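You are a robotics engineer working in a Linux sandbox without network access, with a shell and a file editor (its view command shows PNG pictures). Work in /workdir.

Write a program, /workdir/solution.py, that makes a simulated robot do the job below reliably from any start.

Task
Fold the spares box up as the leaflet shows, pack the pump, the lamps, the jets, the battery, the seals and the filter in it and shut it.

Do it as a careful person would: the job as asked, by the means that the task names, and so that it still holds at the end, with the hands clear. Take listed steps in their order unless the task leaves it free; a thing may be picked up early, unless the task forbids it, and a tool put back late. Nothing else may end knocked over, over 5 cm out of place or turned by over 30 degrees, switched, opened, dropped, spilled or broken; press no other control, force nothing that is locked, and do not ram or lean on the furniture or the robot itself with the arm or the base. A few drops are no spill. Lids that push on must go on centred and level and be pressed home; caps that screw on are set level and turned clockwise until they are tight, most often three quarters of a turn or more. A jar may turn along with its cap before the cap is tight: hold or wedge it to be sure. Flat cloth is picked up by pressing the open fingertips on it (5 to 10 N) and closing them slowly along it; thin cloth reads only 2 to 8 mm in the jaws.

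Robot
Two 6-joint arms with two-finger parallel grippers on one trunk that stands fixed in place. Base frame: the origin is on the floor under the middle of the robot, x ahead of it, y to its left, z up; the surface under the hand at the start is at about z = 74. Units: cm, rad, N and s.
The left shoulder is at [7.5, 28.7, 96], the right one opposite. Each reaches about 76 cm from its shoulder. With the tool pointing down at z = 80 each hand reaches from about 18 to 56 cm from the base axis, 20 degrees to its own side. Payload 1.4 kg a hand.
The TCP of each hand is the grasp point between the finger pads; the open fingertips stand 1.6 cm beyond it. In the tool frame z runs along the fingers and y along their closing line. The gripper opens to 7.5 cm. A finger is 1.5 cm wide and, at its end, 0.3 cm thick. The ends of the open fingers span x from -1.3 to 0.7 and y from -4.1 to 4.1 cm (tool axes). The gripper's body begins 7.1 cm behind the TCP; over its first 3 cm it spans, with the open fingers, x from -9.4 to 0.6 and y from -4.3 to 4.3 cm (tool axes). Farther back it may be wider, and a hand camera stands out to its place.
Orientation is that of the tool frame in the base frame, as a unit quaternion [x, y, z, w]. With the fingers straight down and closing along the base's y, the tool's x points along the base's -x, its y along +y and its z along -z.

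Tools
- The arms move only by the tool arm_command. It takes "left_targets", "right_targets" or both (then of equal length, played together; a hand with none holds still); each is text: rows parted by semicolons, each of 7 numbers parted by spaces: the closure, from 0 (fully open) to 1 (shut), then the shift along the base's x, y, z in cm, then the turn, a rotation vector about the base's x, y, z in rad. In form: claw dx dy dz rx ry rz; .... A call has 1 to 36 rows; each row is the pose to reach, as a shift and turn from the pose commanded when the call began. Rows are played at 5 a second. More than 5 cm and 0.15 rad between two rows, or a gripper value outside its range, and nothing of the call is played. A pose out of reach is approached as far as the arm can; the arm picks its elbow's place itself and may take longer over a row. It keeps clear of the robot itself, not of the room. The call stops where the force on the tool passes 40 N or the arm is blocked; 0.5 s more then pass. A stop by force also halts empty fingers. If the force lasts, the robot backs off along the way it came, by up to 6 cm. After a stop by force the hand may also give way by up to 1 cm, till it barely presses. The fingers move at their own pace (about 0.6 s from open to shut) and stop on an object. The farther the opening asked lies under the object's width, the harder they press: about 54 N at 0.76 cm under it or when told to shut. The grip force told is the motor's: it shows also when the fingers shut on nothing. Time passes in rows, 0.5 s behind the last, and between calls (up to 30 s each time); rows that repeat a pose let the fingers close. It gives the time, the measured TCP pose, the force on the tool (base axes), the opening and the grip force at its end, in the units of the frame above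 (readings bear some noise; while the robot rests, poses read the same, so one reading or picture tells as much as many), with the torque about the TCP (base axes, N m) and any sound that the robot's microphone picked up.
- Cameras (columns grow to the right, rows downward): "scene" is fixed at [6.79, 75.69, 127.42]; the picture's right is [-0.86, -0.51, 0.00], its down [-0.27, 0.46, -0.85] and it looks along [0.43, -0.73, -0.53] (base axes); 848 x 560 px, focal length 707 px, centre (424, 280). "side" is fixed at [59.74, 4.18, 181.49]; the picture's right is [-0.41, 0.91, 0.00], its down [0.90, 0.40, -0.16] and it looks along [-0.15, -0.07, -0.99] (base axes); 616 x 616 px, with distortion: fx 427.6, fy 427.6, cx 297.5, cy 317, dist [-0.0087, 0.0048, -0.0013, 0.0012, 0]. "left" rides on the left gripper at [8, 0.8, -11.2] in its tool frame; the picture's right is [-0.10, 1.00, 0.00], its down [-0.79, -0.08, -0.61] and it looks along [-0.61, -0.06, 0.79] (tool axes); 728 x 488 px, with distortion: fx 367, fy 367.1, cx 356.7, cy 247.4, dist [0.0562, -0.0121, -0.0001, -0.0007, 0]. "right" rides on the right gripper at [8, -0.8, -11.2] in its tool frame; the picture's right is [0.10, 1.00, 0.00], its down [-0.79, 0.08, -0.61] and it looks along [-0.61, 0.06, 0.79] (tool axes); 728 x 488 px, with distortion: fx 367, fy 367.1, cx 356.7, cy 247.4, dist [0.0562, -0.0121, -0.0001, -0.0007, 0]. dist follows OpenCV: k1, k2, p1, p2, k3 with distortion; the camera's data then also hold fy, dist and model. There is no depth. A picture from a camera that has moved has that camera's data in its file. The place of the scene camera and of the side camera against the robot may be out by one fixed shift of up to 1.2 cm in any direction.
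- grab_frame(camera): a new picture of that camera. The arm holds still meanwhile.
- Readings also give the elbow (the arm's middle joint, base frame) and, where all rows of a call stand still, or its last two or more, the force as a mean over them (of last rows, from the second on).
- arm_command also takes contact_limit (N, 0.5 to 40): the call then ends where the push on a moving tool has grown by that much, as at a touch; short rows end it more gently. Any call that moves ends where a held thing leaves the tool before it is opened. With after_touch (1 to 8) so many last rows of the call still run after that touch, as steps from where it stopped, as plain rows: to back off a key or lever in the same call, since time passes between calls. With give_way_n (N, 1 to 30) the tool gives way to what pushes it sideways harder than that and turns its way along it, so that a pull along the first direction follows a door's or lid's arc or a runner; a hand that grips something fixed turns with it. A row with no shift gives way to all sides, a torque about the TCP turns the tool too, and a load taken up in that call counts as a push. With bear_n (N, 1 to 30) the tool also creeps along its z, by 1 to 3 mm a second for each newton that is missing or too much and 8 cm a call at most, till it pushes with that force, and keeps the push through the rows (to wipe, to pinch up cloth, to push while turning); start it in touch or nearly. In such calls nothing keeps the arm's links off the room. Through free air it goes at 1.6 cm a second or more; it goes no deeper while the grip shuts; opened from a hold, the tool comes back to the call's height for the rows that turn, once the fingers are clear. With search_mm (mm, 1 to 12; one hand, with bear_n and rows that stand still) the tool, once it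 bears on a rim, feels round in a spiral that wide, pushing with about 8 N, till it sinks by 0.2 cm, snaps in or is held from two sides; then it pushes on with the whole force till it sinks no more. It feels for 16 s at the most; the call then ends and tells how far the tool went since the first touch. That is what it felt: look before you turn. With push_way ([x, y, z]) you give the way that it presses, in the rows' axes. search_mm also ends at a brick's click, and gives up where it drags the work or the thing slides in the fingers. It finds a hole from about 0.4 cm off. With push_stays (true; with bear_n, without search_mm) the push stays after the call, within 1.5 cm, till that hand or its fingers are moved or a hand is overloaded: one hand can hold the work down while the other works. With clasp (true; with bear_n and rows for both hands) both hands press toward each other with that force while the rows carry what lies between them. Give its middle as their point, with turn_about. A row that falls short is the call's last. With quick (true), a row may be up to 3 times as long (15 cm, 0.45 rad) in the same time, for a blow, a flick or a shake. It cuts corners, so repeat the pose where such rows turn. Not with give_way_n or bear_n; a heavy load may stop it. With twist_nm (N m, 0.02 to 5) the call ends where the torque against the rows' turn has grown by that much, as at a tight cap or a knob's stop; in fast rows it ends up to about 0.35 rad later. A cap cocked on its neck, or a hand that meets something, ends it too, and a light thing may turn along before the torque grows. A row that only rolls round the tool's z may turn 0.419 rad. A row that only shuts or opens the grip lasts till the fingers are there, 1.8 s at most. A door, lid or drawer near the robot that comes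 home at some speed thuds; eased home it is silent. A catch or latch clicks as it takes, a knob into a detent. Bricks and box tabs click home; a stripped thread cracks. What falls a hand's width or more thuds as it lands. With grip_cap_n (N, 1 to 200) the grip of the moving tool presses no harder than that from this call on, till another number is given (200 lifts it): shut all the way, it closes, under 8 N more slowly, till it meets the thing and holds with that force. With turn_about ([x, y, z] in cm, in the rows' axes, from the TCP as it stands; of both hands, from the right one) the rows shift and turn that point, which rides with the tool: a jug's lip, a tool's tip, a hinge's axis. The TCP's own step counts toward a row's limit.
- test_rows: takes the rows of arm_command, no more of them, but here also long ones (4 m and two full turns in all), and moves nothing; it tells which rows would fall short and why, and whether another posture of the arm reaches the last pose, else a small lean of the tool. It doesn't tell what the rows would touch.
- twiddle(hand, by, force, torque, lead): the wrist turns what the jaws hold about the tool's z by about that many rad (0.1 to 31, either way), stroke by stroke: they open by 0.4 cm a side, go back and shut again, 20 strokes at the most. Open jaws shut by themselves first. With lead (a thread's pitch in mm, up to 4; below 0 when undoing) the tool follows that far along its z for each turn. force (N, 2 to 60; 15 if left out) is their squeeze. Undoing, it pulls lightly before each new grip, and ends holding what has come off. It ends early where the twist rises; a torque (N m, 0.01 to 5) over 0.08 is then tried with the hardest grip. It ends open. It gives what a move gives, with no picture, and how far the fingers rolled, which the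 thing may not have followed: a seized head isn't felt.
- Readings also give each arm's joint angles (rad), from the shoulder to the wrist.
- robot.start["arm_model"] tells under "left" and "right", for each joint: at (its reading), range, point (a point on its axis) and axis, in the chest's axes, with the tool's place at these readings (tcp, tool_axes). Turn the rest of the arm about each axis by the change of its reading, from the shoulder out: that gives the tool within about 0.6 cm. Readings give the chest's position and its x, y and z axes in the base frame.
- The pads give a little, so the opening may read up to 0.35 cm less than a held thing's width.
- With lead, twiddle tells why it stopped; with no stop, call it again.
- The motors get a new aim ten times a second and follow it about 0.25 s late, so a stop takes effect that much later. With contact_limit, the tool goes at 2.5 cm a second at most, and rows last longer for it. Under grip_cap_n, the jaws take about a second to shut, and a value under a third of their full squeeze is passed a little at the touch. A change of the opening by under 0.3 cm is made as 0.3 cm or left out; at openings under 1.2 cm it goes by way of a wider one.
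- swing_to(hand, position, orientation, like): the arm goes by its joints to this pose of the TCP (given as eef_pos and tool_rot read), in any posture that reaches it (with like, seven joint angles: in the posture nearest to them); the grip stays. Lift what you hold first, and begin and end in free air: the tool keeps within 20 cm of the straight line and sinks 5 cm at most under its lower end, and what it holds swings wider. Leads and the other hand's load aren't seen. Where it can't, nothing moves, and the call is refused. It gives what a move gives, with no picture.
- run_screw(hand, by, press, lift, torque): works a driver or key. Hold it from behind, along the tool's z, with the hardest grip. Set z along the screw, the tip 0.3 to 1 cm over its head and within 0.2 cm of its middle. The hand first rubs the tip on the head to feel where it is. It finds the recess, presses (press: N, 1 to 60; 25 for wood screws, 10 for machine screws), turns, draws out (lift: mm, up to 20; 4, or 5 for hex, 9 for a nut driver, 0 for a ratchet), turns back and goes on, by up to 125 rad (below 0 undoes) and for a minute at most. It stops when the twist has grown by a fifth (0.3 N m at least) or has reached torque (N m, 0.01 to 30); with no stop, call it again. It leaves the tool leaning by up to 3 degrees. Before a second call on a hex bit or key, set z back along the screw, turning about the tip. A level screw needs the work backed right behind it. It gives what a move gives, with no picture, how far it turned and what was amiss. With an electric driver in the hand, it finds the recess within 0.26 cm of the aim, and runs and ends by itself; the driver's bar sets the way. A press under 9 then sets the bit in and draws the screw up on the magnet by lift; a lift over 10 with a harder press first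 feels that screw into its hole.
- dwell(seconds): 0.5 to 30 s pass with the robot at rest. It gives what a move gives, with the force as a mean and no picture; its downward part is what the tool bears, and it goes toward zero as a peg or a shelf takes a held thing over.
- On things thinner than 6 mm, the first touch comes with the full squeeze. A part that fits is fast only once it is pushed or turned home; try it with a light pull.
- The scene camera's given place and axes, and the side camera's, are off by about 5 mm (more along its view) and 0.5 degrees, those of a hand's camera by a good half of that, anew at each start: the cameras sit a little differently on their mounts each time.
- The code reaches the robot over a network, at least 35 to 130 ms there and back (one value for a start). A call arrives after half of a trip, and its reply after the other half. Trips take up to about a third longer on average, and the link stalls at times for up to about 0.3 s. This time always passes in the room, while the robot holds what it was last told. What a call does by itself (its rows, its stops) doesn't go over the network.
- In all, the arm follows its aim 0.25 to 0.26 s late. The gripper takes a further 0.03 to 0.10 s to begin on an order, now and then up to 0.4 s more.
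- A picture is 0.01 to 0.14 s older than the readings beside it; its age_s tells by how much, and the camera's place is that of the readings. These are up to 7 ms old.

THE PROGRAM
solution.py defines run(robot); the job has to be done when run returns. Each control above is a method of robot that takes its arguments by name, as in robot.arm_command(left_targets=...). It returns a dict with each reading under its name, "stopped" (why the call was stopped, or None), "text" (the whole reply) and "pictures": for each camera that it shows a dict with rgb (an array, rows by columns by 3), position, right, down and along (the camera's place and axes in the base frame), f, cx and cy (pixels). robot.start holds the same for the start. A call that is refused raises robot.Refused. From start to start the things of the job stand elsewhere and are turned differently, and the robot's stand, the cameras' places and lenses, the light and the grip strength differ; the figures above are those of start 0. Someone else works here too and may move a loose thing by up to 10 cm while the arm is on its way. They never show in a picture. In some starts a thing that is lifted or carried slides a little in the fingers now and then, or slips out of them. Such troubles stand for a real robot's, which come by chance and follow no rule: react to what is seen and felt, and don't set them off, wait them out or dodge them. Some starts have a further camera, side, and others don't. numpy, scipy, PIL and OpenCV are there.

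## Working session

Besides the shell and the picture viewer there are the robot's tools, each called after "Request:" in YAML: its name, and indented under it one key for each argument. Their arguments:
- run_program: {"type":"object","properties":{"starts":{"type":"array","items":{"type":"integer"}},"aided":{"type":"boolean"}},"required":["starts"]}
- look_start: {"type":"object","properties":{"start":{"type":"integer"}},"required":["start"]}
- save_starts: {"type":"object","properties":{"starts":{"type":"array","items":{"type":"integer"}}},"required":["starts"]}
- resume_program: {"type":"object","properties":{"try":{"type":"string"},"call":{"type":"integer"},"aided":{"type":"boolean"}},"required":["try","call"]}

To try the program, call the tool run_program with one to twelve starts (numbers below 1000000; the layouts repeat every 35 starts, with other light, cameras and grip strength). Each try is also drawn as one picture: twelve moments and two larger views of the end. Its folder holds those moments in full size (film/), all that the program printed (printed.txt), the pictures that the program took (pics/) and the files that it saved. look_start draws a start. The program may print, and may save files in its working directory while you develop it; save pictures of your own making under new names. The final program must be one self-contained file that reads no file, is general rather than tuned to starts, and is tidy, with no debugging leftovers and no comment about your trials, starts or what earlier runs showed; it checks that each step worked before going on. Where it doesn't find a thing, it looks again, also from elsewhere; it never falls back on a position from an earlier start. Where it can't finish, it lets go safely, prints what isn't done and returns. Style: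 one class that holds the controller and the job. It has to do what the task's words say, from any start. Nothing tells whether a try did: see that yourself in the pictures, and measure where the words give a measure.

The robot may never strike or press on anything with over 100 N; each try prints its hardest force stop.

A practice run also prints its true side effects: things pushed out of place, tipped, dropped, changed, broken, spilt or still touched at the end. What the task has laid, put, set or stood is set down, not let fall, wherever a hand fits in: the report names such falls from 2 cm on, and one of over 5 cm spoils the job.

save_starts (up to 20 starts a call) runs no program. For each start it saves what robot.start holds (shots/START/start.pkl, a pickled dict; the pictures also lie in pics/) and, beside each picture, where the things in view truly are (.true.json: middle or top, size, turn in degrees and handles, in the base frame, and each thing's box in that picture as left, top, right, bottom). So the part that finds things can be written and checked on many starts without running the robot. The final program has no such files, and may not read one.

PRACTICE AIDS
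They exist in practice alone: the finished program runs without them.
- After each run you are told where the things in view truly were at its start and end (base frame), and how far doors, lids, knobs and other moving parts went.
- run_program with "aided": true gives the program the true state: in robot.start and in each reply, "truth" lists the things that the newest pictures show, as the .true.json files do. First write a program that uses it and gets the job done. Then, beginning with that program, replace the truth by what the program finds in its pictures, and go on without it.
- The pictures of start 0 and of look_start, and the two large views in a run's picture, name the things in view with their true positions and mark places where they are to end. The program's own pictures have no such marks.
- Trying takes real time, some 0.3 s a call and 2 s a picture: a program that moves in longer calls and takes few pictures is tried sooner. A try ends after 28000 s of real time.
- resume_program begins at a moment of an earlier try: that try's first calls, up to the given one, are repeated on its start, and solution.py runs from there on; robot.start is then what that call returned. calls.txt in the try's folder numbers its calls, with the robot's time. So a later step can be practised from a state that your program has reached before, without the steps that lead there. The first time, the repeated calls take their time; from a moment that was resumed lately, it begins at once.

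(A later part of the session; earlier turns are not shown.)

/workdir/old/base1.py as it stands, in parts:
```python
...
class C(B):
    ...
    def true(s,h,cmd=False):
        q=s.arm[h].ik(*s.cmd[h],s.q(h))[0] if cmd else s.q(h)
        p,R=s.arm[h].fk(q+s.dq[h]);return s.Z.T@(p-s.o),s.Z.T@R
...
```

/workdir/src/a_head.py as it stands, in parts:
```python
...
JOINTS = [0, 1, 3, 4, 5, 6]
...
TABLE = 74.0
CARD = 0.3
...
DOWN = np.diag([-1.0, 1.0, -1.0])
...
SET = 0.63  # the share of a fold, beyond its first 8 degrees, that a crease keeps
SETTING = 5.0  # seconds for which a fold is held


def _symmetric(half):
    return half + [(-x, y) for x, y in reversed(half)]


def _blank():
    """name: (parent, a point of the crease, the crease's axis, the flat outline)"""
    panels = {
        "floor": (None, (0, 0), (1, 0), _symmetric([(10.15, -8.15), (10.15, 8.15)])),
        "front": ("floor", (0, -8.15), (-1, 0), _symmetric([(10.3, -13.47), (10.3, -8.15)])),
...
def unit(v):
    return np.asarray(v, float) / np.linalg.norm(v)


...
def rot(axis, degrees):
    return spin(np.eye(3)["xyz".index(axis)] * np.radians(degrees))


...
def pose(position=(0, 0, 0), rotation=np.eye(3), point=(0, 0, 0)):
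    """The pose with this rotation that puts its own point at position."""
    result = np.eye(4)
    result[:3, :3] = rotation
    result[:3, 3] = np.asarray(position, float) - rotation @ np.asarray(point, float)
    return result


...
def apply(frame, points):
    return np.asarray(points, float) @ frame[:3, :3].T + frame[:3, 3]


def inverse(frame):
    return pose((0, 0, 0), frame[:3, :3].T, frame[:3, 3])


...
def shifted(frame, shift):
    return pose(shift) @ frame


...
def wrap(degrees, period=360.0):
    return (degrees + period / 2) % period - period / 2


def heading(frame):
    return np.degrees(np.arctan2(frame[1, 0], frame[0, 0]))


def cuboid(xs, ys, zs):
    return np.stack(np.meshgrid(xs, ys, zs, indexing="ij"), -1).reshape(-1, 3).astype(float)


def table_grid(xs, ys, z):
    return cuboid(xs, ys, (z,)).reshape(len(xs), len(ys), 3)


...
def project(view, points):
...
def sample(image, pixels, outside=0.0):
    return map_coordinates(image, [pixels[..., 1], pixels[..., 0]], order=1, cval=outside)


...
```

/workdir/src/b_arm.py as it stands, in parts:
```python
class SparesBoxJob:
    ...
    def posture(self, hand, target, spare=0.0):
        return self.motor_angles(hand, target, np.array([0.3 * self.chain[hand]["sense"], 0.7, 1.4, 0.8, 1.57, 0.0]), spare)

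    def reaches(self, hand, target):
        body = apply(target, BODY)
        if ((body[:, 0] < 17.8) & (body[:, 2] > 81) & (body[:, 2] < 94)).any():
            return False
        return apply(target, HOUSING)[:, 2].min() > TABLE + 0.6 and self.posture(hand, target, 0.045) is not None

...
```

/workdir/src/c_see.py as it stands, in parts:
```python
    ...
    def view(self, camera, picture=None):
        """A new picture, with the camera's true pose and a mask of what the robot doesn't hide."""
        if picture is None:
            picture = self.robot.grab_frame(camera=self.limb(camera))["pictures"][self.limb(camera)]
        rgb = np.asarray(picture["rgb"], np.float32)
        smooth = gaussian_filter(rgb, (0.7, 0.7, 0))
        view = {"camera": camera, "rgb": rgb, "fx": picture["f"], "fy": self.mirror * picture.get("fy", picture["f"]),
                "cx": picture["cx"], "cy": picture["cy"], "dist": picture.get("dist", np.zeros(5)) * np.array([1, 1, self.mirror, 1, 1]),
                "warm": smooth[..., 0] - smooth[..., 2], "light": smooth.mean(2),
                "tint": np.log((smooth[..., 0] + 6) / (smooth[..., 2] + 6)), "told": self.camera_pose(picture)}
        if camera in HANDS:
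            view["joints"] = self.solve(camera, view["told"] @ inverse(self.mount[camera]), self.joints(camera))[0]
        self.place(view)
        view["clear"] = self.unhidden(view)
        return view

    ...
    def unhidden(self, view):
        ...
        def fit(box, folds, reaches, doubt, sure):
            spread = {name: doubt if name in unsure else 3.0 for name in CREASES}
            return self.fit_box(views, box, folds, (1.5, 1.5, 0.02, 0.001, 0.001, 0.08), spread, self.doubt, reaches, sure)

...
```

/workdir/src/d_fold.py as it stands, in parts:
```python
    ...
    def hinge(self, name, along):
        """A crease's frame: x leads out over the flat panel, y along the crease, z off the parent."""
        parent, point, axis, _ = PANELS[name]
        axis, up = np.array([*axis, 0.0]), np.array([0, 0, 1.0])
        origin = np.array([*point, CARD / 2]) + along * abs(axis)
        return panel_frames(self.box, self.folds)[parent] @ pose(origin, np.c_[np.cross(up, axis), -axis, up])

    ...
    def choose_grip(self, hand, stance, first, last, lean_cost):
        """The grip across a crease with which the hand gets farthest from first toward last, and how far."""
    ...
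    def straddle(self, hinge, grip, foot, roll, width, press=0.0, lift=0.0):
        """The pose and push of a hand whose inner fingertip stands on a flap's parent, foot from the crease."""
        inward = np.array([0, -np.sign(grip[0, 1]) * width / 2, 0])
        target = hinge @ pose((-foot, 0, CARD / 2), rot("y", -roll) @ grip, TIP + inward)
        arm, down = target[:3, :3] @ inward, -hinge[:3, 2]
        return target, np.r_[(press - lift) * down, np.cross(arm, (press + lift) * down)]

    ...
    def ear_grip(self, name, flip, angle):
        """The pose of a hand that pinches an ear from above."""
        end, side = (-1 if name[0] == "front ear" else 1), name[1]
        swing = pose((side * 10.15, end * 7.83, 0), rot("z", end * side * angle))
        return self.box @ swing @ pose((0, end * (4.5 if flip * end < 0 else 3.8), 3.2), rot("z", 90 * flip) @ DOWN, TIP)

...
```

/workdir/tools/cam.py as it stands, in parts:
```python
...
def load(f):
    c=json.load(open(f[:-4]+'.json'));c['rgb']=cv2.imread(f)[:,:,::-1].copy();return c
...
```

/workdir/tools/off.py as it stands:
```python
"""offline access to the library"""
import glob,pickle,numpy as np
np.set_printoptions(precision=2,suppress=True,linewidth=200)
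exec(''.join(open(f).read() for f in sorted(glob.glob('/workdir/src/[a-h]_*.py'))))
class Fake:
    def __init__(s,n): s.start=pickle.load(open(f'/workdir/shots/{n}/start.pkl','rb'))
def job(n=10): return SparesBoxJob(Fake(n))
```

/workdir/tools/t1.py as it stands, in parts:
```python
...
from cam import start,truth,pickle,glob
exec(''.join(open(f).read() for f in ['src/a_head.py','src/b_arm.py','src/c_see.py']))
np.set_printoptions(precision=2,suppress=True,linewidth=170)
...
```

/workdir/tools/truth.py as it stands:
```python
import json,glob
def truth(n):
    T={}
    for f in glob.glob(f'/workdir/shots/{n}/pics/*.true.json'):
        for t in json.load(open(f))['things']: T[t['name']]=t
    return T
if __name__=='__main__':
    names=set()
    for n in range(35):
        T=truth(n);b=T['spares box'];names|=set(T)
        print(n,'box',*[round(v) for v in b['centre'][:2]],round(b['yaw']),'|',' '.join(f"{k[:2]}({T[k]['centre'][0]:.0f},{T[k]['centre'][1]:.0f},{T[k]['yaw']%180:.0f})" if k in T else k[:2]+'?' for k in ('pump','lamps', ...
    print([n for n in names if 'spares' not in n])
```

View /workdir/tmp/m.png

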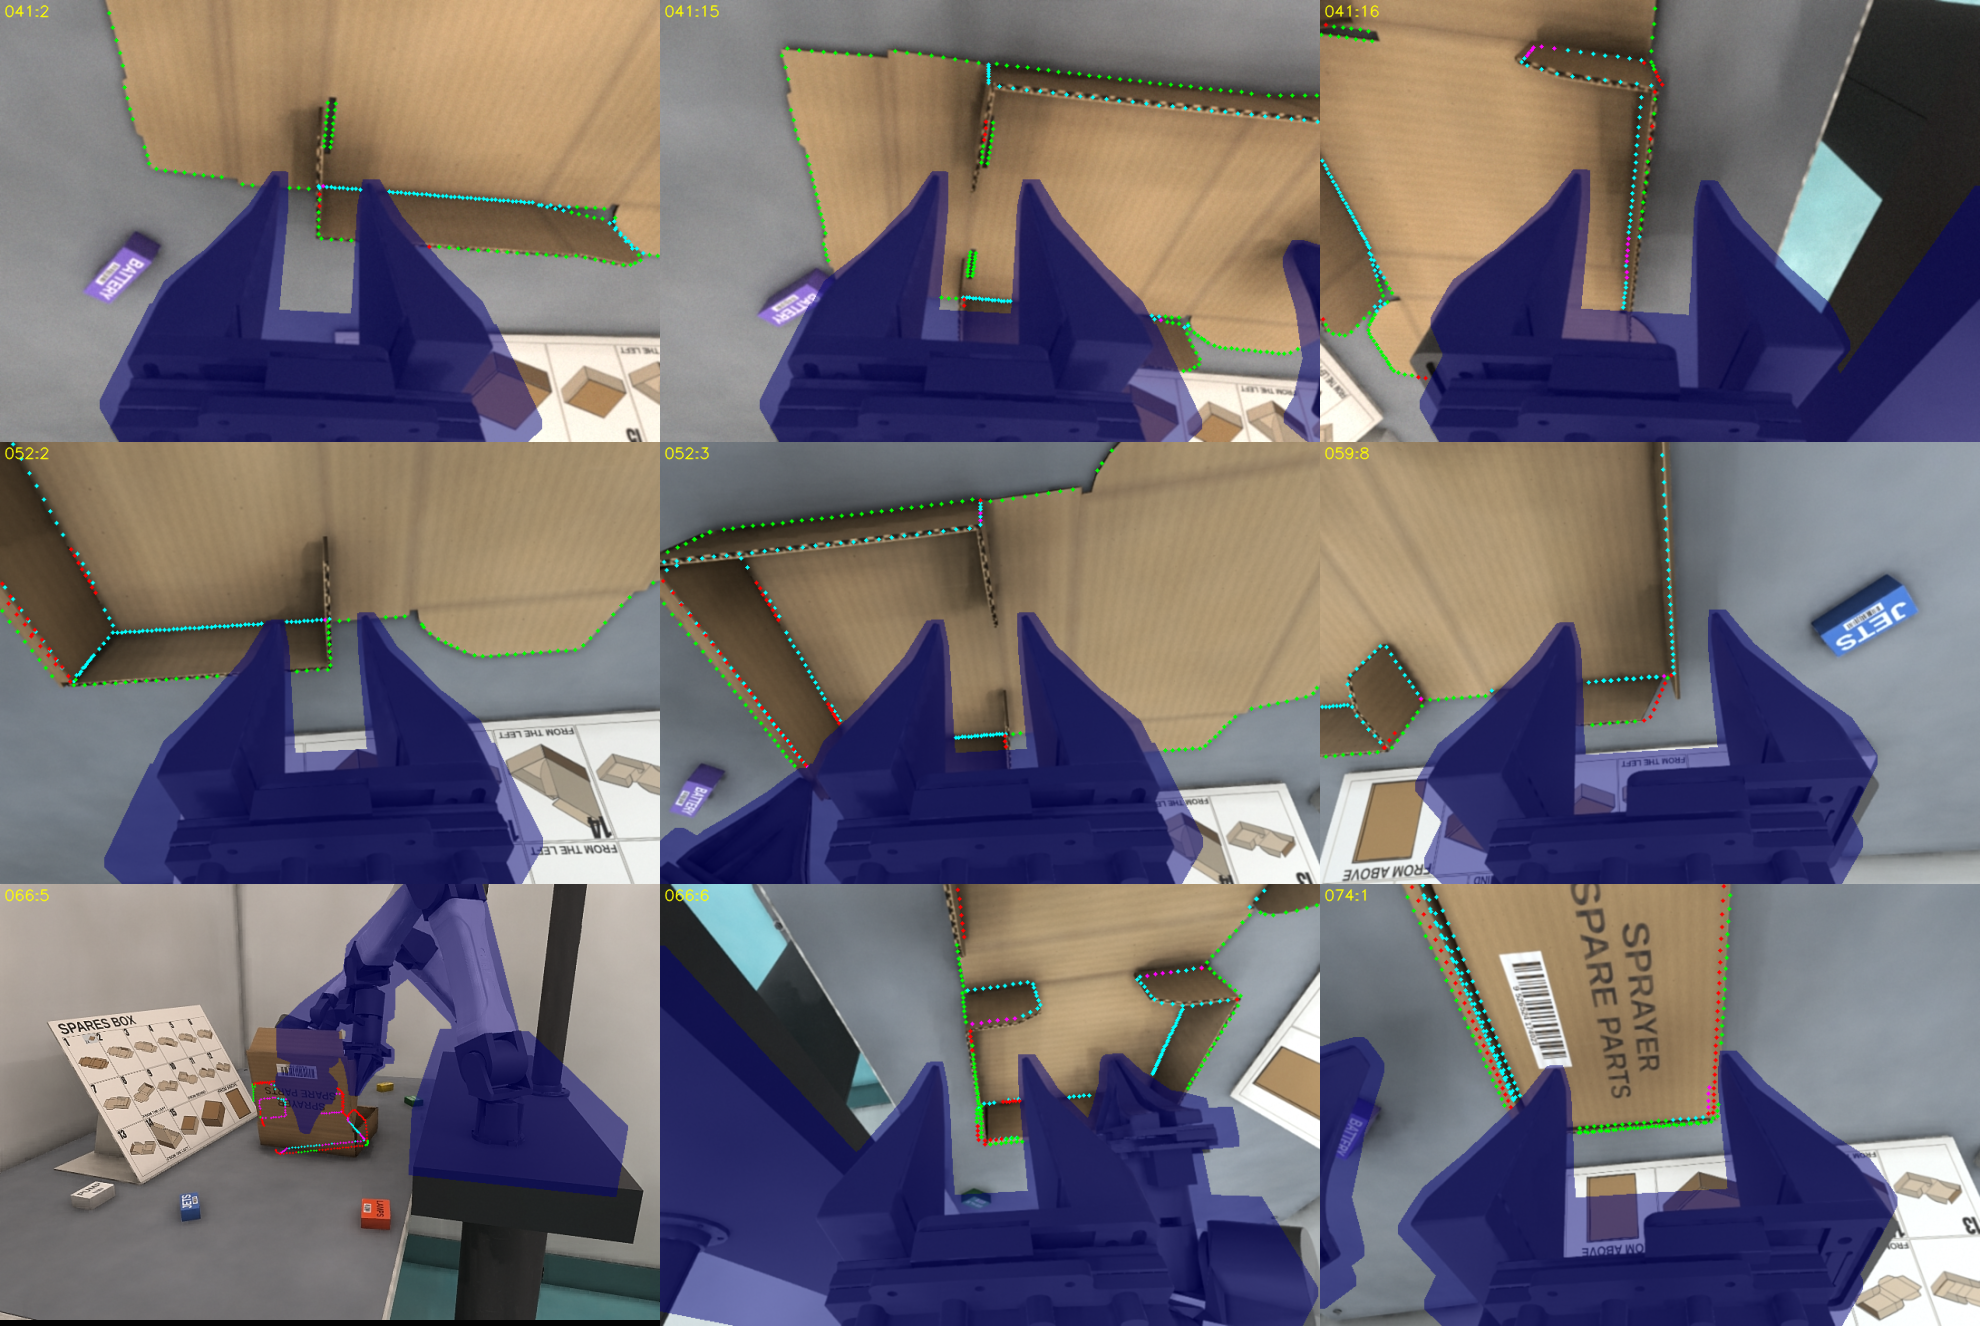

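```bash
cd /workdir; cat > tmp/t.py <<'E'
import json,glob,cv2,numpy as np,sys
sys.path.insert(0,'tools')
rows=[]
for name in ('pump','pump','lamps','jets','battery','seals','filter'):
  for cams in (('left','right'),('scene',)):
    ims=[]
    for n in (range(20,40) if len(rows)in(2,3) else range(40)):
        for cam in cams:
            T={t['name']:t for t in json.load(open(f'shots/{n}/pics/000_{cam}.true.json'))['things']}
            if name in T and 'box' in T[name]:
                l,t,r,b=T[name]['box'];im=cv2.imread(f'shots/{n}/pics/000_{cam}.png');c=((l+r)//2,(t+b)//2);h=max(r-l,b-t)//2+8
                im=np.pad(im,((200,200),(200,200),(0,0)))[c[1]+200-h:c[1]+200+h,c[0]+200-h:c[0]+200+h]
                ims.append(cv2.resize(im,(96,96),interpolation=cv2.INTER_CUBIC))
    ims=(ims+[np.zeros((96,96,3),np.uint8)]*20)[:20];rows.append(np.hstack(ims))
cv2.imwrite('tmp/m.png',np.vstack(rows))
E
python3 tmp/t.py
```

```text
(no output)
```

View /workdir/tmp/m.png

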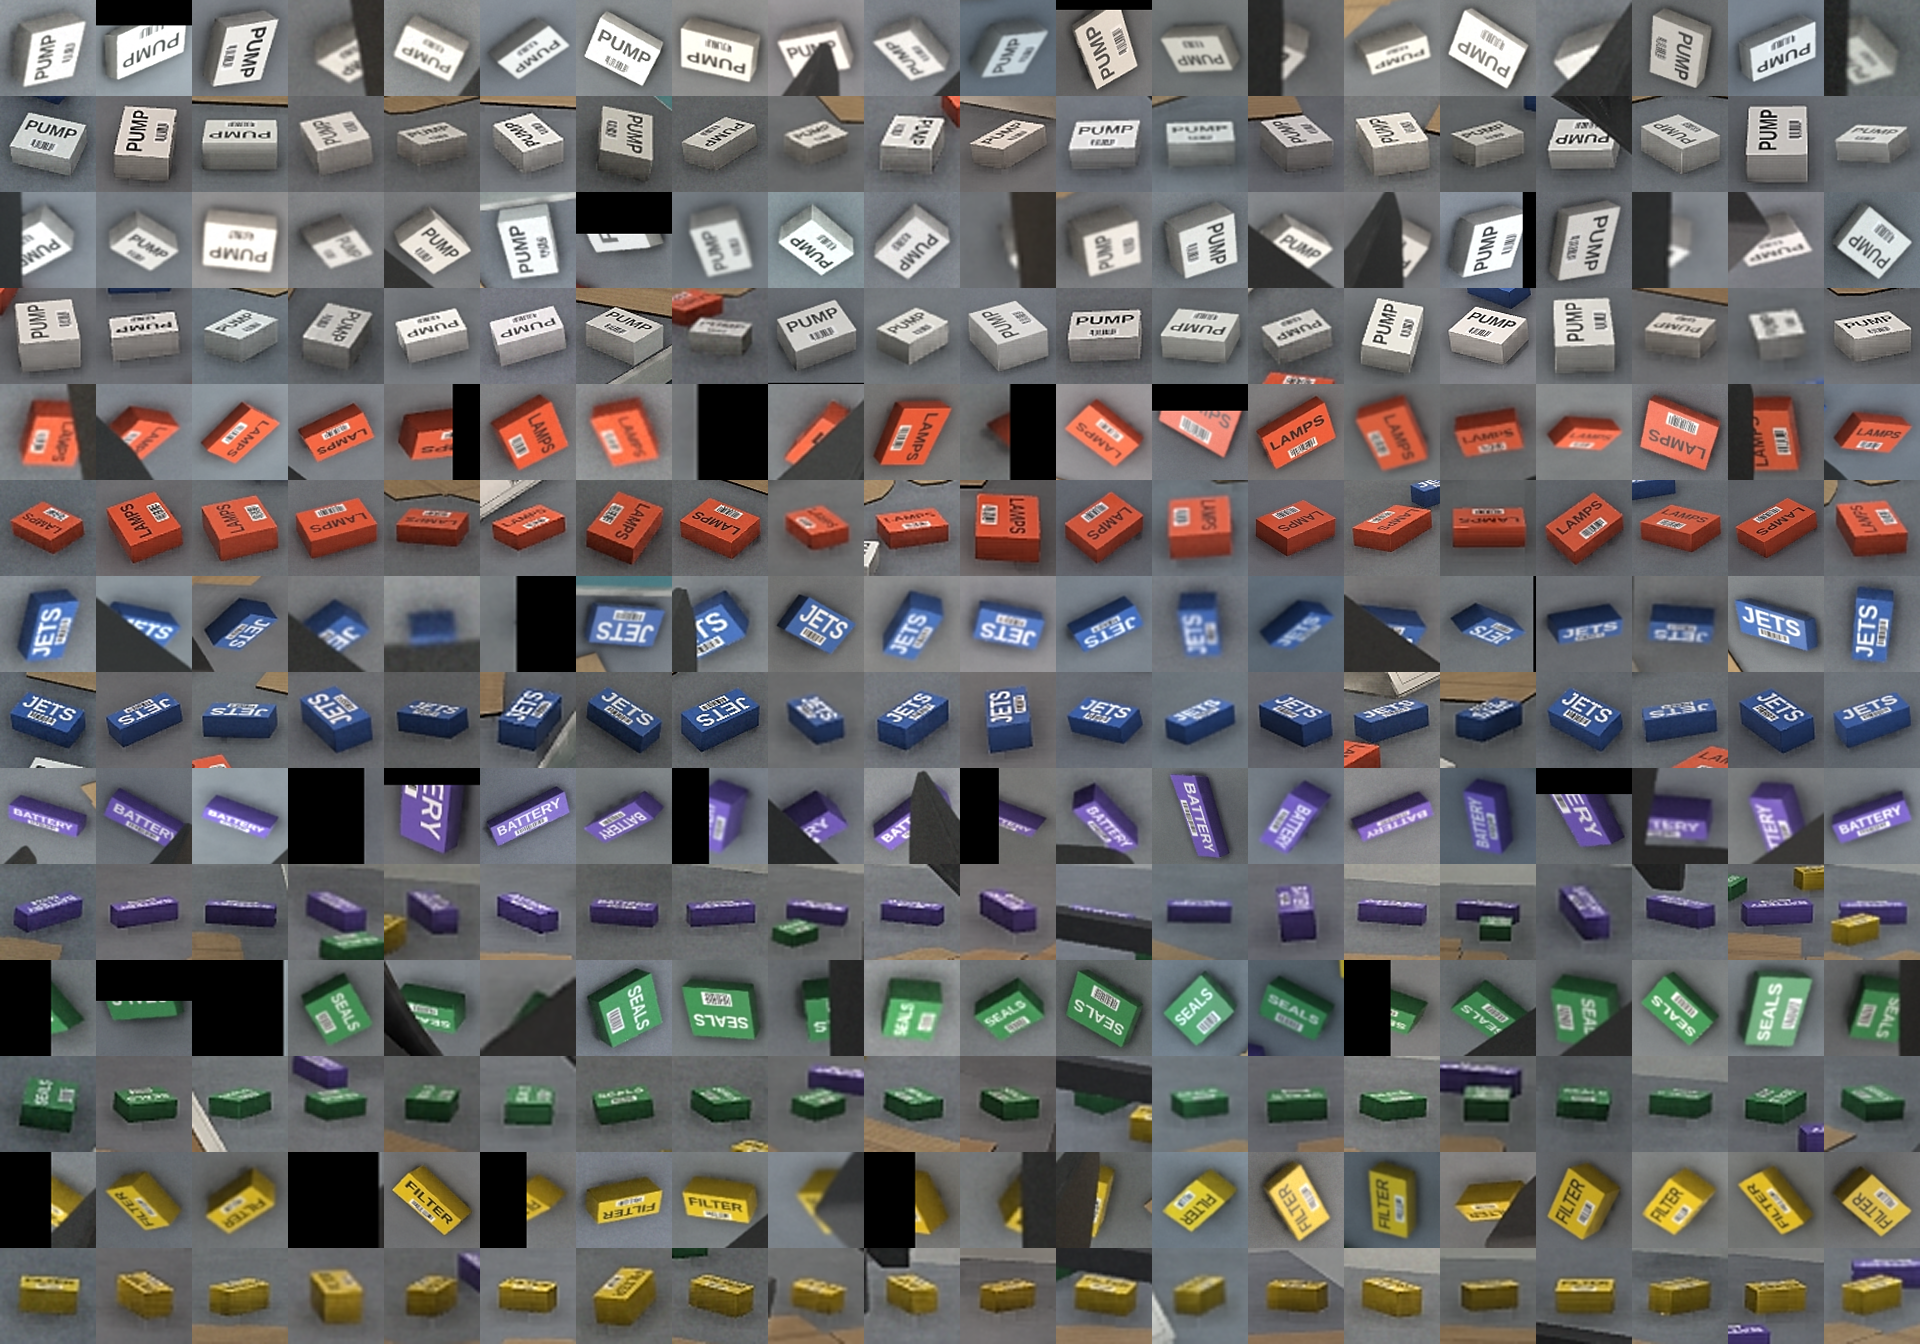

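```bash
cd /workdir; cat > tmp/t.py <<'E'
import sys;sys.path.insert(0,'tools')
from off import *
from truth import truth
import matplotlib; matplotlib.use('Agg')
E
python3 -c "import matplotlib" 2>&1 | tail -1; cat > tmp/t.py <<'E'
import sys;sys.path.insert(0,'tools')
from off import *
import json
from truth import truth
img=np.full((900,900,3),255,np.uint8)
col={'pump':(128,128,128),'lamps':(0,0,255),'jets':(255,0,0),'battery':(200,0,150),'seals':(0,150,0),'filter':(0,200,220),'card':(50,100,150),'table':(0,0,0)}
def dot(u,c): cv2.circle(img,(int(450+200*u[0]),int(350-200*u[1])),2,col[c],-1)
L=[]
for n in range(40):
    s=job(n);T=truth(n)
    for cam,p in s.reading['pictures'].items():
        v=s.view(cam,p);sm=gaussian_filter(v['rgb'],(0.7,0.7,0));lg=np.log(sm+6);ch=np.dstack([lg[...,0]-lg[...,1],lg[...,2]-lg[...,1]])
        g=table_grid(np.arange(33,56,1.),np.arange(-50,52,1.),74.).reshape(-1,3)
        px=project(v,g);ok=(sample(v['clear'],px)>.99)&(apply(inverse(v['pose']),g)[:,2]>1)
        c=np.c_[sample(ch[...,0],px),sample(ch[...,1],px)][ok];li=sample(v['light'],px)[ok];tab=(c[:,0]-c[:,1])<0.2
        if tab.sum()<30: continue
        w=np.median(c[tab],0);dot(w+(1.5,1),'table')
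        if (~tab).sum()>30: dot(np.median(c[~tab],0)-w,'card')
        for t in json.load(open(f'shots/{n}/pics/000_{cam}.true.json'))['things']:
            if t['name'] in col and 'box' in t:
                l,tp,r,b=t['box'];q=ch[max(tp,0):b,max(l,0):r].reshape(-1,2)-w
                if len(q)<100 or v['clear'][max(tp,0):b,max(l,0):r].mean()<0.95: continue
                if t['name']=='pump':
                    li2=v['light'][max(tp,0):b,max(l,0):r].ravel();k=li2>np.percentile(li2,80);dot(np.median(q[k],0),'pump')
                    ring=v['light'][max(2*tp-b,0):2*b-tp,max(2*l-r,0):2*r-l];L.append(np.median(li2[k])/np.median(ring))
                else:
                    m=np.linalg.norm(q,axis=1);k=m>np.percentile(m,60);dot(np.median(q[k],0),t['name'])
cv2.line(img,(450,0),(450,900),(200,200,200));cv2.line(img,(0,350),(900,350),(200,200,200));cv2.circle(img,(450,350),100,(200,200,200));cv2.circle(img,(450,350),200,(200,200,200))
cv2.imwrite('tmp/m.png',img);print(np.percentile(L,[0,5,25,50,95]))
E
python3 tmp/t.py
```

```text
ModuleNotFoundError: No module named 'matplotlib'
[1.6  1.75 1.83 1.88 2.05]
```

View /workdir/tmp/m.png

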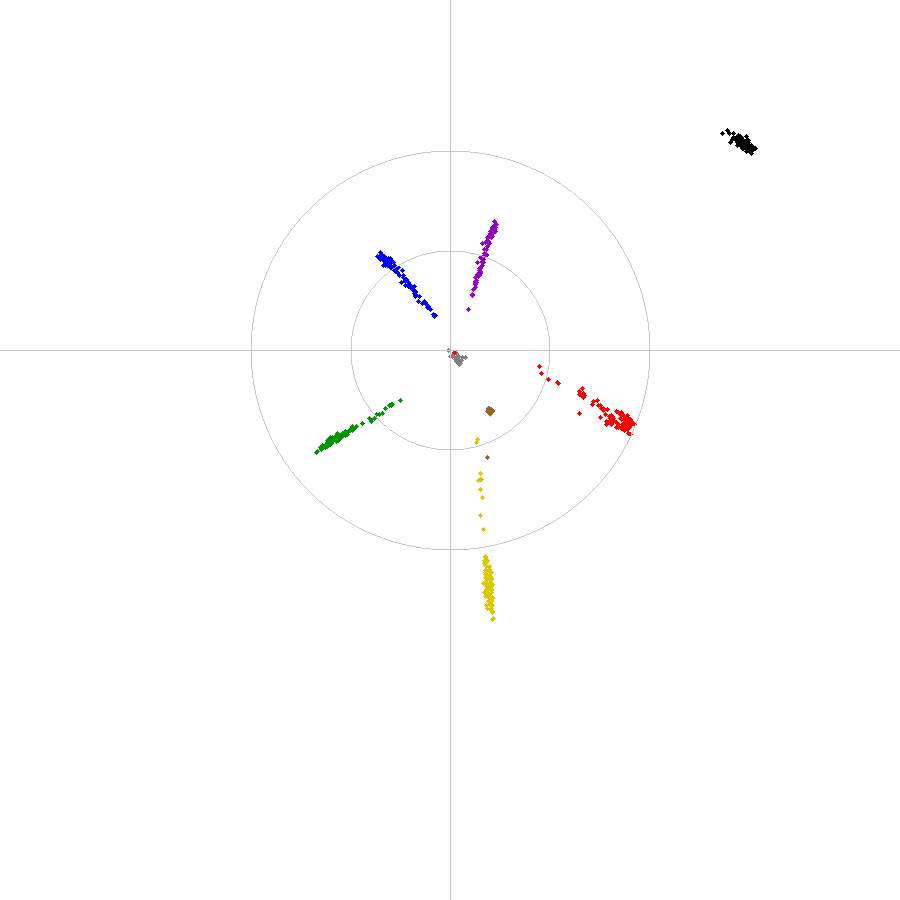

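```bash
cd /workdir; git init -q 2>/dev/null; mv src/d_fold.py src/e_fold.py; python3 - <<'E'
p='src/a_head.py';t=open(p).read()
t=t.replace('''SETTING = 5.0  # seconds for which a fold is held
''','''SETTING = 5.0  # seconds for which a fold is held
# name: size, the logarithms of its red and blue over its green (None for white), its lane in the box
CARTONS = {
    "pump": ((5.0, 3.6, 2.0), None, -5.4),
    "lamps": ((5.6, 4.0, 1.7), (0.87, -0.36), 0.3),
    "jets": ((5.2, 2.6, 1.8), (-0.35, 0.47), 5.8),
    "battery": ((7.0, 2.2, 2.0), (0.22, 0.63), -5.4),
    "seals": ((4.4, 3.4, 1.7), (-0.62, -0.48), 0.3),
    "filter": ((4.6, 2.4, 2.1), (0.2, -1.2), 5.8),
}
''')
t=t.replace('''def table_grid(xs, ys, z):''','''def block(size, step=None):
    """The corners of a carton that stands on its origin, or points on and in it that lie a step apart."""
    return cuboid(*(np.linspace(0, s, 2 + int(s / step) if step else 2) for s in size)) - (size[0] / 2, size[1] / 2, 0)


def table_grid(xs, ys, z):''')
open(p,'w').write(t)
p='src/c_see.py';t=open(p).read()
t=t.replace('''        rgb = np.asarray(picture["rgb"], np.float32)
        smooth = gaussian_filter(rgb, (0.7, 0.7, 0))
        view = {"camera": camera, "rgb": rgb,''','''        smooth = gaussian_filter(np.asarray(picture["rgb"], np.float32), (0.7, 0.7, 0))
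        view = {"camera": camera, "rgb": smooth,''')
open(p,'w').write(t)
E
cat > src/d_things.py <<'E'

    # ---------------------------------------------------------------- the table and the cartons in pictures

    def laid_flat(self, view, grid):
        """The logarithm of a picture's colours at the points of a grid, and which of them it shows."""
        pixels = project(view, grid).astype(np.float32)
        seen = (cv2.remap(view["clear"], pixels, None, cv2.INTER_LINEAR) > 0.99) & (apply(inverse(view["pose"]), grid)[..., 2] > 1)
        return np.log(cv2.remap(view["rgb"], pixels, None, cv2.INTER_LINEAR) + 6), seen

    def find_table(self, views):
        """The table's front edge and its two ends: the first straight lines on the way out from the blank."""
        xs, ys = np.arange(14, 60, 0.4), np.arange(-72, 72, 0.4)
        steps = [[], []]
        for view in views:
            colour, seen = self.laid_flat(view, table_grid(xs, ys, TABLE))
            seen &= cv2.dilate((colour[..., 0] - colour[..., 2] > 0.2).astype(np.uint8), np.ones((5, 5))) == 0
            for axis in (0, 1):
                step = np.linalg.norm(np.roll(colour, 1, axis) - np.roll(colour, -1, axis), axis=2)
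                step = cv2.dilate(step, np.ones((3, 1) if axis == 0 else (1, 3)))
                steps[axis].append(np.where(np.roll(seen, 2, axis) & np.roll(seen, -2, axis), step > 0.13, np.nan))

        def first(places, marks):
            count = np.isfinite(marks).sum(0)
            ends = np.flatnonzero((count < 15) | (np.nansum(marks, 0) > 0.55 * count))
            return places[ends[0] if len(ends) else -1]

        near = xs < self.box[0, 3] + 5
        front = first(xs[near][::-1], np.hstack(steps[0]).T[np.tile(abs(ys) < 50, len(views))][:, near][:, ::-1])
        marks = np.vstack([step[xs > front + 2] for step in steps[1]])
        return front - 0.7, first(ys[ys < -35][::-1], marks[:, ys < -35][:, ::-1]), first(ys[ys > 35], marks[:, ys > 35])

    def patches(self, view, name):
        """The patches of a carton's colour over the table: their points, and which of these border on something hidden."""
        if "grid" not in view:
            front, right, left = self.table
            view["grid"] = table_grid(np.arange(front, 86, 0.16), np.arange(right - 1, left + 1, 0.16), TABLE + 1.5)
            colour, view["seen"] = self.laid_flat(view, view["grid"])
            chroma, level = colour[..., ::2] - colour[..., 1:2], colour.mean(2)
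            grey = view["seen"] & (np.linalg.norm(chroma, axis=2) < 0.2)
            grey &= abs(level - np.percentile(level[grey], 35)) < 0.3 if grey.sum() > 100 else True
            white, usual = (np.median(chroma[grey], 0), np.median(level[grey])) if grey.sum() > 100 else (0, level.mean())
            weight, total = (cv2.blur(cv2.blur((grey * x).astype(np.float32), (75, 75)), (75, 75)) for x in (1, level - usual))
            view["chroma"], view["level"] = chroma - white, level - usual - total / (weight + 0.02)
        hue, strength = CARTONS[name][1], np.linalg.norm(view["chroma"], axis=2)
        if hue is None:
            mask = (strength < 0.17) & (view["level"] > 0.36)
        else:
            mask = (view["chroma"] @ unit(hue) > 0.972 * strength) & (strength > 0.36 * np.linalg.norm(hue))
        mask = cv2.morphologyEx((mask & view["seen"]).astype(np.uint8), cv2.MORPH_CLOSE, np.ones((5, 5)))
        count, labels, stats, _ = cv2.connectedComponentsWithStats(cv2.morphologyEx(mask, cv2.MORPH_OPEN, np.ones((4, 4))))
        cut = cv2.dilate((~view["seen"]).astype(np.uint8), np.ones((7, 7))) > 0
        return [(view["grid"][labels == k], cut[labels == k]) for k in range(1, count) if 3.5 < stats[k, 4] * 0.16 ** 2 < 70]

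    def fit_carton(self, view, name, points, cut, size):
        """The pose of a carton of this size whose outline fits a patch, and the misfit."""
        eye, corners = view["pose"][:3, 3], block(size)
        angles = np.arange(32) * np.pi / 16
        ways = np.array([np.cos(angles), np.sin(angles), 0 * angles])
        whole = ~cut[(points @ ways).argmax(0)]
        reach = (points @ ways).max(0) + 0.05

        def placed(x):
            frame = pose((*x[:2], TABLE), rot("z", x[2]))
            return shifted(frame, (0, 0, CARD * self.in_box(frame)))

        def misses(x):
            rays = apply(placed(x), corners) - eye
            extent = (eye + rays * (points[0, 2] - eye[2]) / rays[:, 2:]) @ ways
            top, outer = extent[1::2].max(0), extent.max(0)
            likely = top if CARTONS[name][1] is None else outer
            miss = reach - np.clip(reach, top, outer) + 0.25 * (reach - likely)
            return np.where(whole, miss, np.maximum(miss, 0))

        fits = [least_squares(misses, np.r_[points.mean(0)[:2], yaw], loss="soft_l1", f_scale=0.15, x_scale=(1, 1, 25), max_nfev=15)
                for yaw in (0, 45, 90, 135)]
        best = min(fits, key=lambda fit: fit.cost)
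        return placed(best.x), np.sqrt(np.mean(best.fun ** 2)) + 0.5 * (1 - whole.mean())

    def spot(self, view, name):
        """A carton as one view shows it, lying flat or on its edge, or None."""
        length, width, height = CARTONS[name][0]
        found = []
        for points, cut in self.patches(view, name):
            for size, odd in (((length, width, height), 0.0), ((length, height, width), 0.15)):
                frame, misfit = self.fit_carton(view, name, points, cut, size)
                found.append({"pose": frame, "size": size, "misfit": misfit + odd})
                if misfit < 0.2 or misfit > 1.5:
                    break
        best = min(found, key=lambda carton: carton["misfit"], default=None)
        return best if best and best["misfit"] < 0.7 else None

    def in_box(self, frame):
        x, y, _ = apply(inverse(self.box), frame[:3, 3])
        return bool(self.folds["front"] > 60 and abs(x) < 10 and abs(y) < 7.6)
E
cat > tmp/t.py <<'E'
import sys,time;sys.path.insert(0,'tools')
from off import *
from truth import truth
import json
st={}
for n in range(int(sys.argv[1]),int(sys.argv[2])):
    s=job(n);T=truth(n);b=T['spares box'];s.box=pose((*b['centre'][:2],74),rot('z',b['yaw']))
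    V={c:s.view(c,p) for c,p in s.reading['pictures'].items()}
    tabs=[s.find_table([V[c] for c in cs]) for cs in (['scene'],['side'],['scene','left','right'])]
    s.table=(tabs[1][0],-64,66);row=[];t0=time.time()
    for c,v in V.items():
        for k in CARTONS:
            f=s.spot(v,k);px=project(v,np.array(T[k]['centre']));vis=sample(v['clear'],px[None])[0]>0.99 and apply(inverse(v['pose']),T[k]['centre'])[2]>1
            if f is None:
                if vis: row.append(f'{c[:2]}:{k} missed')
                continue
            e=np.linalg.norm(f['pose'][:2,3]-T[k]['centre'][:2]);a=abs(wrap(heading(f['pose'])-T[k]['yaw'],180))
            st.setdefault((c if c in('scene','side') else 'hand',k),[]).append((e,a,f['misfit']))
            if e>5 or f['size']!=CARTONS[k][0] or a>20: row.append(f"{c[:2]}:{k} {e:.0f}cm {a:.0f} m{f['misfit']:.2f}{' edge' if f['size']!=CARTONS[k][0] else ''}")
    print(n,*[np.round(t).astype(int) for t in tabs],'%.1f'%(time.time()-t0),row)
for k in sorted(st):print(k,len(st[k]),np.median(st[k],0),np.percentile(st[k],90,axis=0))
E
python3 tmp/t.py 0 35
```

```text
0 [ 29 -66  57] [ 28 -62  60] [ 29 -66  57] 0.9 ['le:seals 2cm 68 m0.40', 'le:filter 3cm 23 m0.47', 'si:jets missed']
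1 [ 21 -61  56] [ 22 -63  35] [ 22 -61  56] 0.6 ['le:jets missed']
2 [ 24 -54  54] [ 23 -57  64] [ 24 -54  56] 0.8 ['sc:jets 2cm 27 m0.23', 'ri:lamps 11cm 82 m0.35', 'ri:jets 8cm 8 m0.36', 'si:pump 1cm 90 m0.29']
3 [ 27 -52  35] [ 27 -54  35] [ 27 -72  39] 0.8 ['le:pump 61cm 58 m0.67', 'le:filter 5cm 11 m0.31', 'si:lamps 1cm 78 m0.59']
4 [ 27 -59  69] [ 28 -52  70] [ 27 -59  70] 0.6 []
5 [ 28 -61  64] [ 28 -59  63] [ 28 -59  64] 0.7 ['le:pump 5cm 5 m0.17', 'le:jets missed', 'le:battery 6cm 6 m0.39', 'le:filter 8cm 70 m0.60', 'si:pump 22cm 51 m0.44', 'si:jets missed']
6 [ 27 -63  43] [ 28 -63  60] [ 27 -62  43] 0.7 ['ri:battery missed', 'le:lamps missed']
7 [ 22 -61  54] [ 23 -47  35] [ 22 -61  57] 0.8 ['ri:pump 26cm 2 m0.69']
8 [ 22 -59  61] [ 23 -39  60] [ 23 -59  61] 0.7 ['ri:lamps missed']
9 [ 39 -50  58] [ 27 -35  59] [ 28 -68  58] 0.6 ['si:jets missed']
10 [ 18 -61  64] [ 19 -50  35] [ 18 -61  64] 0.8 ['sc:seals 1cm 23 m0.36']
11 [ 15 -64  52] [ 18 -62  60] [ 15 -64  58] 0.7 ['ri:jets 6cm 1 m0.20', 'le:lamps 1cm 49 m0.65 edge', 'le:jets missed']
12 [ 23 -48  71] [ 23 -53  70] [ 23 -48  71] 0.8 ['sc:seals 6cm 9 m0.25', 'sc:filter 7cm 4 m0.30', 'ri:jets 5cm 4 m0.23', 'ri:seals 3cm 89 m0.19', 'le:jets 3cm 72 m0.39', 'si:jets missed']
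13 [ 26 -63  64] [ 27 -58  65] [ 26 -63  66] 0.8 ['ri:jets 7cm 1 m0.22', 'ri:seals 5cm 82 m0.53 edge']
14 [ 28 -60  54] [ 29 -35  65] [ 27 -60  62] 0.7 ['sc:battery missed', 'si:battery missed']
15 [ 18 -63  55] [ 19 -36  48] [ 18 -63  55] 0.7 ['sc:jets 3cm 33 m0.31', 'sc:battery 5cm 7 m0.51', 'sc:seals 7cm 13 m0.68', 'sc:filter 6cm 4 m0.33', 'si:jets missed']
16 [ 19 -64  48] [ 19 -66  56] [ 19 -72  55] 0.6 ['sc:pump 3cm 26 m0.41 edge']
17 [ 28 -64  57] [ 28 -56  66] [ 27 -64  65] 0.7 ['sc:jets 0cm 27 m0.22', 'si:jets missed']
18 [ 26 -53  62] [ 27 -53  35] [ 27 -53  63] 0.7 ['ri:battery 2cm 26 m0.46', 'ri:seals 1cm 25 m0.43', 'le:jets 2cm 29 m0.56']
19 [ 23 -71  59] [ 23 -63  59] [ 24 -72  62] 0.8 ['sc:battery 6cm 4 m0.24', 'sc:filter 5cm 9 m0.14', 'ri:pump 34cm 83 m0.61 edge', 'si:jets missed']
20 [ 32 -35  44] [ 33 -35  54] [ 32 -35  52] 0.7 ['le:pump 53cm 13 m0.69', 'le:lamps 2cm 86 m0.37']
21 [ 32 -48  71] [ 33 -48  71] [ 32 -48  71] 0.7 ['ri:pump 60cm 16 m0.48 edge', 'ri:filter 6cm 11 m0.29', 'le:battery 2cm 30 m0.49']
22 [ 33 -72  35] [ 33 -48  35] [ 33 -48  35] 0.7 ['sc:jets 2cm 27 m0.19', 'ri:battery 3cm 25 m0.37']
23 [ 23 -62  63] [ 22 -53  35] [ 23 -52  63] 0.6 ['sc:battery 6cm 1 m0.11', 'sc:seals 7cm 0 m0.30', 'sc:filter 6cm 18 m0.29', 'si:battery missed']
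24 [ 24 -52  70] [ 38 -35  70] [ 17 -52  70] 0.5 ['sc:jets missed', 'sc:battery missed', 'ri:battery missed', 'si:jets missed', 'si:battery missed']
25 [ 23 -51  62] [ 23 -53  43] [ 23 -52  63] 0.7 ['sc:seals missed', 'le:seals 5cm 12 m0.22']
26 [ 40 -54  35] [ 33 -53  35] [ 31 -54  35] 0.7 ['sc:seals 1cm 85 m0.49', 'si:jets missed']
27 [ 22 -72  55] [ 23 -67  55] [ 22 -72  55] 0.7 ['ri:battery missed', 'le:pump 61cm 86 m0.62']
28 [ 28 -68  50] [ 29 -35  55] [ 28 -68  54] 0.7 []
29 [ 18 -52  69] [ 19 -35  63] [ 18 -52  69] 0.9 ['si:jets missed']
30 [ 23 -64  52] [ 23 -40  55] [ 23 -64  62] 0.8 ['sc:battery missed', 'sc:seals 2cm 33 m0.32', 'si:jets missed']
31 [ 23 -54  59] [ 23 -54  68] [ 23 -54  59] 0.7 ['si:jets missed']
32 [ 31 -56  39] [ 32 -53  43] [ 31 -56  39] 0.6 ['sc:jets 2cm 23 m0.20', 'ri:seals 3cm 33 m0.46 edge', 'si:pump 61cm 67 m0.59 edge']
33 [ 21 -57  68] [ 23 -49  35] [ 21 -56  68] 0.6 ['ri:pump 78cm 66 m0.69 edge', 'si:pump missed']
34 [ 35 -35  47] [ 34 -35  65] [ 35 -35  67] 0.5 ['si:jets missed']
('hand', 'battery') 29 [1.58 2.27 0.17] [ 3.35 16.07  0.38]
('hand', 'filter') 31 [2.3  1.46 0.14] [ 4.82 10.57  0.4 ]
('hand', 'jets') 22 [1.96 2.14 0.16] [ 5.62 10.14  0.36]
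('hand', 'lamps') 26 [1.46 3.06 0.11] [ 3.21 28.33  0.33]
('hand', 'pump') 33 [2.31 2.8  0.29] [59.02 49.59  0.66]
('hand', 'seals') 33 [1.72 2.62 0.14] [ 3.62 31.63  0.42]
('scene', 'battery') 31 [2.72 1.92 0.22] [4.9  7.39 0.4 ]
('scene', 'filter') 33 [2.41 2.15 0.19] [5.17 6.83 0.3 ]
('scene', 'jets') 34 [1.42 2.23 0.1 ] [ 2.44 25.58  0.29]
('scene', 'lamps') 35 [1.26 1.43 0.08] [1.98 2.92 0.15]
('scene', 'pump') 35 [1.14 0.78 0.17] [2.42 1.92 0.26]
('scene', 'seals') 31 [2.23 3.14 0.22] [ 4.72 16.09  0.4 ]
('side', 'battery') 28 [0.97 0.81 0.1 ] [1.56 2.08 0.14]
('side', 'filter') 28 [1.   1.31 0.09] [1.38 3.19 0.13]
('side', 'jets') 19 [0.96 1.32 0.09] [1.39 3.09 0.27]
('side', 'lamps') 30 [1.04 1.3  0.11] [1.46 3.2  0.19]
('side', 'pump') 30 [1.05 0.9  0.22] [1.47 7.09 0.33]
('side', 'seals') 28 [0.98 1.11 0.1 ] [1.43 2.52 0.26]
```

```bash
cd /workdir; cat > tmp/t.py <<'E'
import sys,time;sys.path.insert(0,'tools')
from off import *
J=[job(n) for n in range(0,40,2)];V=[s.view('scene',s.reading['pictures']['scene']) for s in J]
print(np.array([v['pose'][:3,3] for v in V]).round(0).T)
box=table_grid(np.arange(24,54,2.),np.arange(-20,36,2.),76).reshape(-1,3);items=table_grid(np.arange(24,74,3.),np.arange(20,56,3.),75).reshape(-1,3)
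def test(p,yaw,lean):
    out=[]
    for s,v in zip(J,V):
        s.reading=dict(s.reading)
        for h,T in (('left',pose(p,rot('z',yaw)@rot('y',-lean)@DOWN)),('right',pose((28,-44,96),DOWN))):
            if not s.reaches(h,T): return None
            q=np.zeros(7);q[JOINTS]=s.posture(h,T);s.reading[h+'_joint angles']=q
        c=s.unhidden(v);out.append([sample(c,project(v,g)).mean() for g in (box,items)])
    return np.r_[np.mean(out,0),np.min(out,0)]
for p,yaw,lean in [((28,44,96),0,0),((26,30,102),0,0),((26,22,102),0,0),((26,14,102),0,0),((26,30,106),0,20),((30,30,108),0,30),((24,26,104),0,10),((14,58,100),70,0),((5,55,100),90,0),((18,48,104),50,10),((40,56,96),30,10),((48,44,106),15,40),((36,30,116),0,50)]:
    print(p,yaw,lean,test(p,yaw,lean))
E
python3 tmp/t.py
```

```text
[[  7.  32.   5.  80. -19.  13.   4.  19.  12.  14.  25.   2.   5.  -6.  62.  24.   7.  75.  12. -27.]
 [ 76. 102. 131.  85. 152.  96. 127.  91.  77.  96.  87. 134.  98.  92.  85.  92.  94.  87.  88. 162.]
 [127. 106. 116. 125. 140. 108. 120. 104. 127. 114. 109. 112. 125. 108. 116. 103. 112. 127. 112. 139.]]
(28, 44, 96) 0 0 [0.88 0.9  0.41 0.67]
(26, 30, 102) 0 0 [0.96 0.92 0.69 0.72]
(26, 22, 102) 0 0 [0.96 0.92 0.69 0.72]
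(26, 14, 102) 0 0 [0.96 0.92 0.69 0.72]
(26, 30, 106) 0 20 [0.96 0.92 0.69 0.72]
(30, 30, 108) 0 30 [0.96 0.92 0.69 0.72]
(24, 26, 104) 0 10 [0.96 0.92 0.69 0.72]
(14, 58, 100) 70 0 [0.78 0.85 0.   0.1 ]
(5, 55, 100) 90 0 [0.96 0.92 0.69 0.72]
(18, 48, 104) 50 10 [0.89 0.91 0.31 0.72]
(40, 56, 96) 30 10 [0.95 0.89 0.69 0.56]
(48, 44, 106) 15 40 [0.96 0.92 0.69 0.72]
(36, 30, 116) 0 50 [0.96 0.92 0.69 0.72]
```

```bash
cd /workdir; cat > tmp/t.py <<'E'
import sys,time;sys.path.insert(0,'tools')
from off import *
s=job(10)
def cg(hand,f,a,b,c):
    try:
        g,r=s.choose_grip(hand,f,a,b,c);return '%2d/%2d'%(r,round(np.degrees(np.arccos(-g[2,2]))))
    except Unfinished: return ' --  '
def flap(hand,name,along):
    h=s.hinge(name,along)
    return cg(hand,lambda g,a:s.straddle(h,g,0,a,5)[0],-3.3,46,.6)+' '+cg(hand,lambda g,a:s.straddle(h,g,5.2,a,5)[0],0,38,.6)
def ear(hand,name):
    out=[]
    for flip in (1,-1):
        ok=[a for a in range(0,160,5) if s.reaches(hand,s.ear_grip(name,flip,a))]
        out.append('%d-%d'%(ok[0],ok[-1]) if ok else '-')
    return ','.join(out)
for y,yaw in ((-4,-5),(-10,-5),(-10,-12)):
  for x in (33,35,37,39,41):
    s.box=pose((x,y,74),rot('z',yaw));print('far',x,y,yaw,flap('right',('side',1),-4),ear('right',('front ear',1)))
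for y,yaw in ((-1,-5),(-4,-5)):
  for x in (36,38,40,42,45,47):
    s.box=pose((x,y,74),rot('z',yaw));print('near',x,y,yaw,flap('right',('side',-1),-4),ear('right',('front ear',-1)))
for y,yaw in ((2,-5),(5,-5),(3,3)):
  for x in (37,39,41,43,45):
    s.box=pose((x,y,74),rot('z',yaw));print('back',x,y,yaw,ear('left',('back ear',1)),'|',ear('left',('back ear',-1)),'|',flap('left',('wing',1),22.5),'|',flap('left',('wing',-1),22.5),'|',flap('left','flap',0))
E
time python3 tmp/t.py
```

```text
far 33 -4 -5 46/ 0 38/ 0 0-155,0-155
far 35 -4 -5 46/ 0 38/ 0 0-155,0-155
far 37 -4 -5 46/ 0 38/ 0 0-155,0-155
far 39 -4 -5 46/12 38/ 0 0-155,0-155
far 41 -4 -5 46/12 38/ 0 0-155,0-155
far 33 -10 -5 46/ 0 38/ 0 0-155,0-155
far 35 -10 -5 46/ 0 38/ 0 0-155,0-155
far 37 -10 -5 46/ 0 38/ 0 0-155,0-155
far 39 -10 -5 46/ 0 38/ 0 0-155,0-155
far 41 -10 -5 46/ 0 38/ 0 0-155,0-155
far 33 -10 -12 46/ 0 38/ 0 0-155,0-155
far 35 -10 -12 46/ 0 38/ 0 0-155,0-155
far 37 -10 -12 46/ 0 38/ 0 0-155,0-155
far 39 -10 -12 46/ 0 38/ 0 0-155,0-155
far 41 -10 -12 46/ 0 38/ 0 0-155,0-155
near 36 -1 -5  --   38/ 0 0-75,15-155
near 38 -1 -5 46/ 0 38/ 0 0-75,15-155
near 40 -1 -5 42/ 0 34/ 0 0-70,10-155
near 42 -1 -5 40/ 0 38/12 0-70,10-155
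near 45 -1 -5 42/12 34/12 0-65,10-155
near 47 -1 -5 46/24 38/24 0-65,5-155
near 36 -4 -5  --   38/ 0 0-75,10-155
near 38 -4 -5 46/ 0 38/ 0 0-70,10-155
near 40 -4 -5 44/ 0 36/ 0 0-65,5-155
near 42 -4 -5 42/ 0 34/ 0 0-65,5-155
near 45 -4 -5 44/12 28/ 0 0-60,5-155
near 47 -4 -5 34/ 0 32/12 0-60,0-155
back 37 2 -5 0-155,0-155 | 0-155,0-60 | 46/ 0 38/ 0 | 46/ 0 38/ 0 | 46/ 0 38/ 0
back 39 2 -5 0-155,0-155 | 0-155,0-55 | 46/ 0 38/ 0 | 46/ 0 38/ 0 | 46/ 0 38/ 0
back 41 2 -5 0-155,0-155 | 0-155,0-55 | 46/ 0 38/ 0 | 46/ 0 38/ 0 | 46/ 0 38/ 0
back 43 2 -5 0-155,0-155 | 0-155,0-55 | 46/ 0 38/ 0 | 44/ 0 36/ 0 | 46/ 0 38/ 0
back 45 2 -5 0-145,- | 0-155,0-50 |  --   38/ 0 | 40/ 0 32/ 0 | 46/ 0 38/ 0
back 37 5 -5 0-155,0-155 | 0-155,0-55 | 46/ 0 38/ 0 | 46/ 0 38/ 0 | 46/ 0 38/ 0
back 39 5 -5 0-155,0-155 | 0-155,0-50 | 46/ 0 38/ 0 | 46/ 0 38/ 0 | 46/ 0 38/ 0
back 41 5 -5 0-155,0-155 | 0-155,0-50 | 46/ 0 38/ 0 | 46/ 0 38/ 0 | 46/ 0 38/ 0
back 43 5 -5 0-155,0-155 | 0-155,0-50 | 46/ 0 38/ 0 | 44/ 0 36/ 0 | 46/ 0 38/ 0
back 45 5 -5 0-155,- | 0-155,0-45 |  --   38/ 0 | 40/ 0 32/ 0 | 46/ 0 38/ 0
back 37 3 3 0-155,0-155 | 10-155,0-70 | 46/ 0 38/ 0 |  --   38/ 0 | 46/ 0 38/ 0
back 39 3 3 0-155,0-155 | 5-155,0-65 | 46/ 0 38/ 0 | 46/ 0 38/ 0 | 46/ 0 38/ 0
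back 41 3 3 0-155,0-155 | 5-155,0-65 | 46/ 0 38/ 0 | 46/ 0 38/ 0 | 46/ 0 38/ 0
back 43 3 3 0-155,0-155 | 5-155,0-60 | 46/ 0 38/ 0 | 46/ 0 38/ 0 | 46/ 0 38/ 0
back 45 3 3 0-155,0-155 | 0-155,0-60 | 46/ 0 38/ 0 | 46/ 0 38/ 0 | 46/ 0 38/ 0
real	0m12.521s
user	0m12.670s
sys	0m0.044s
```

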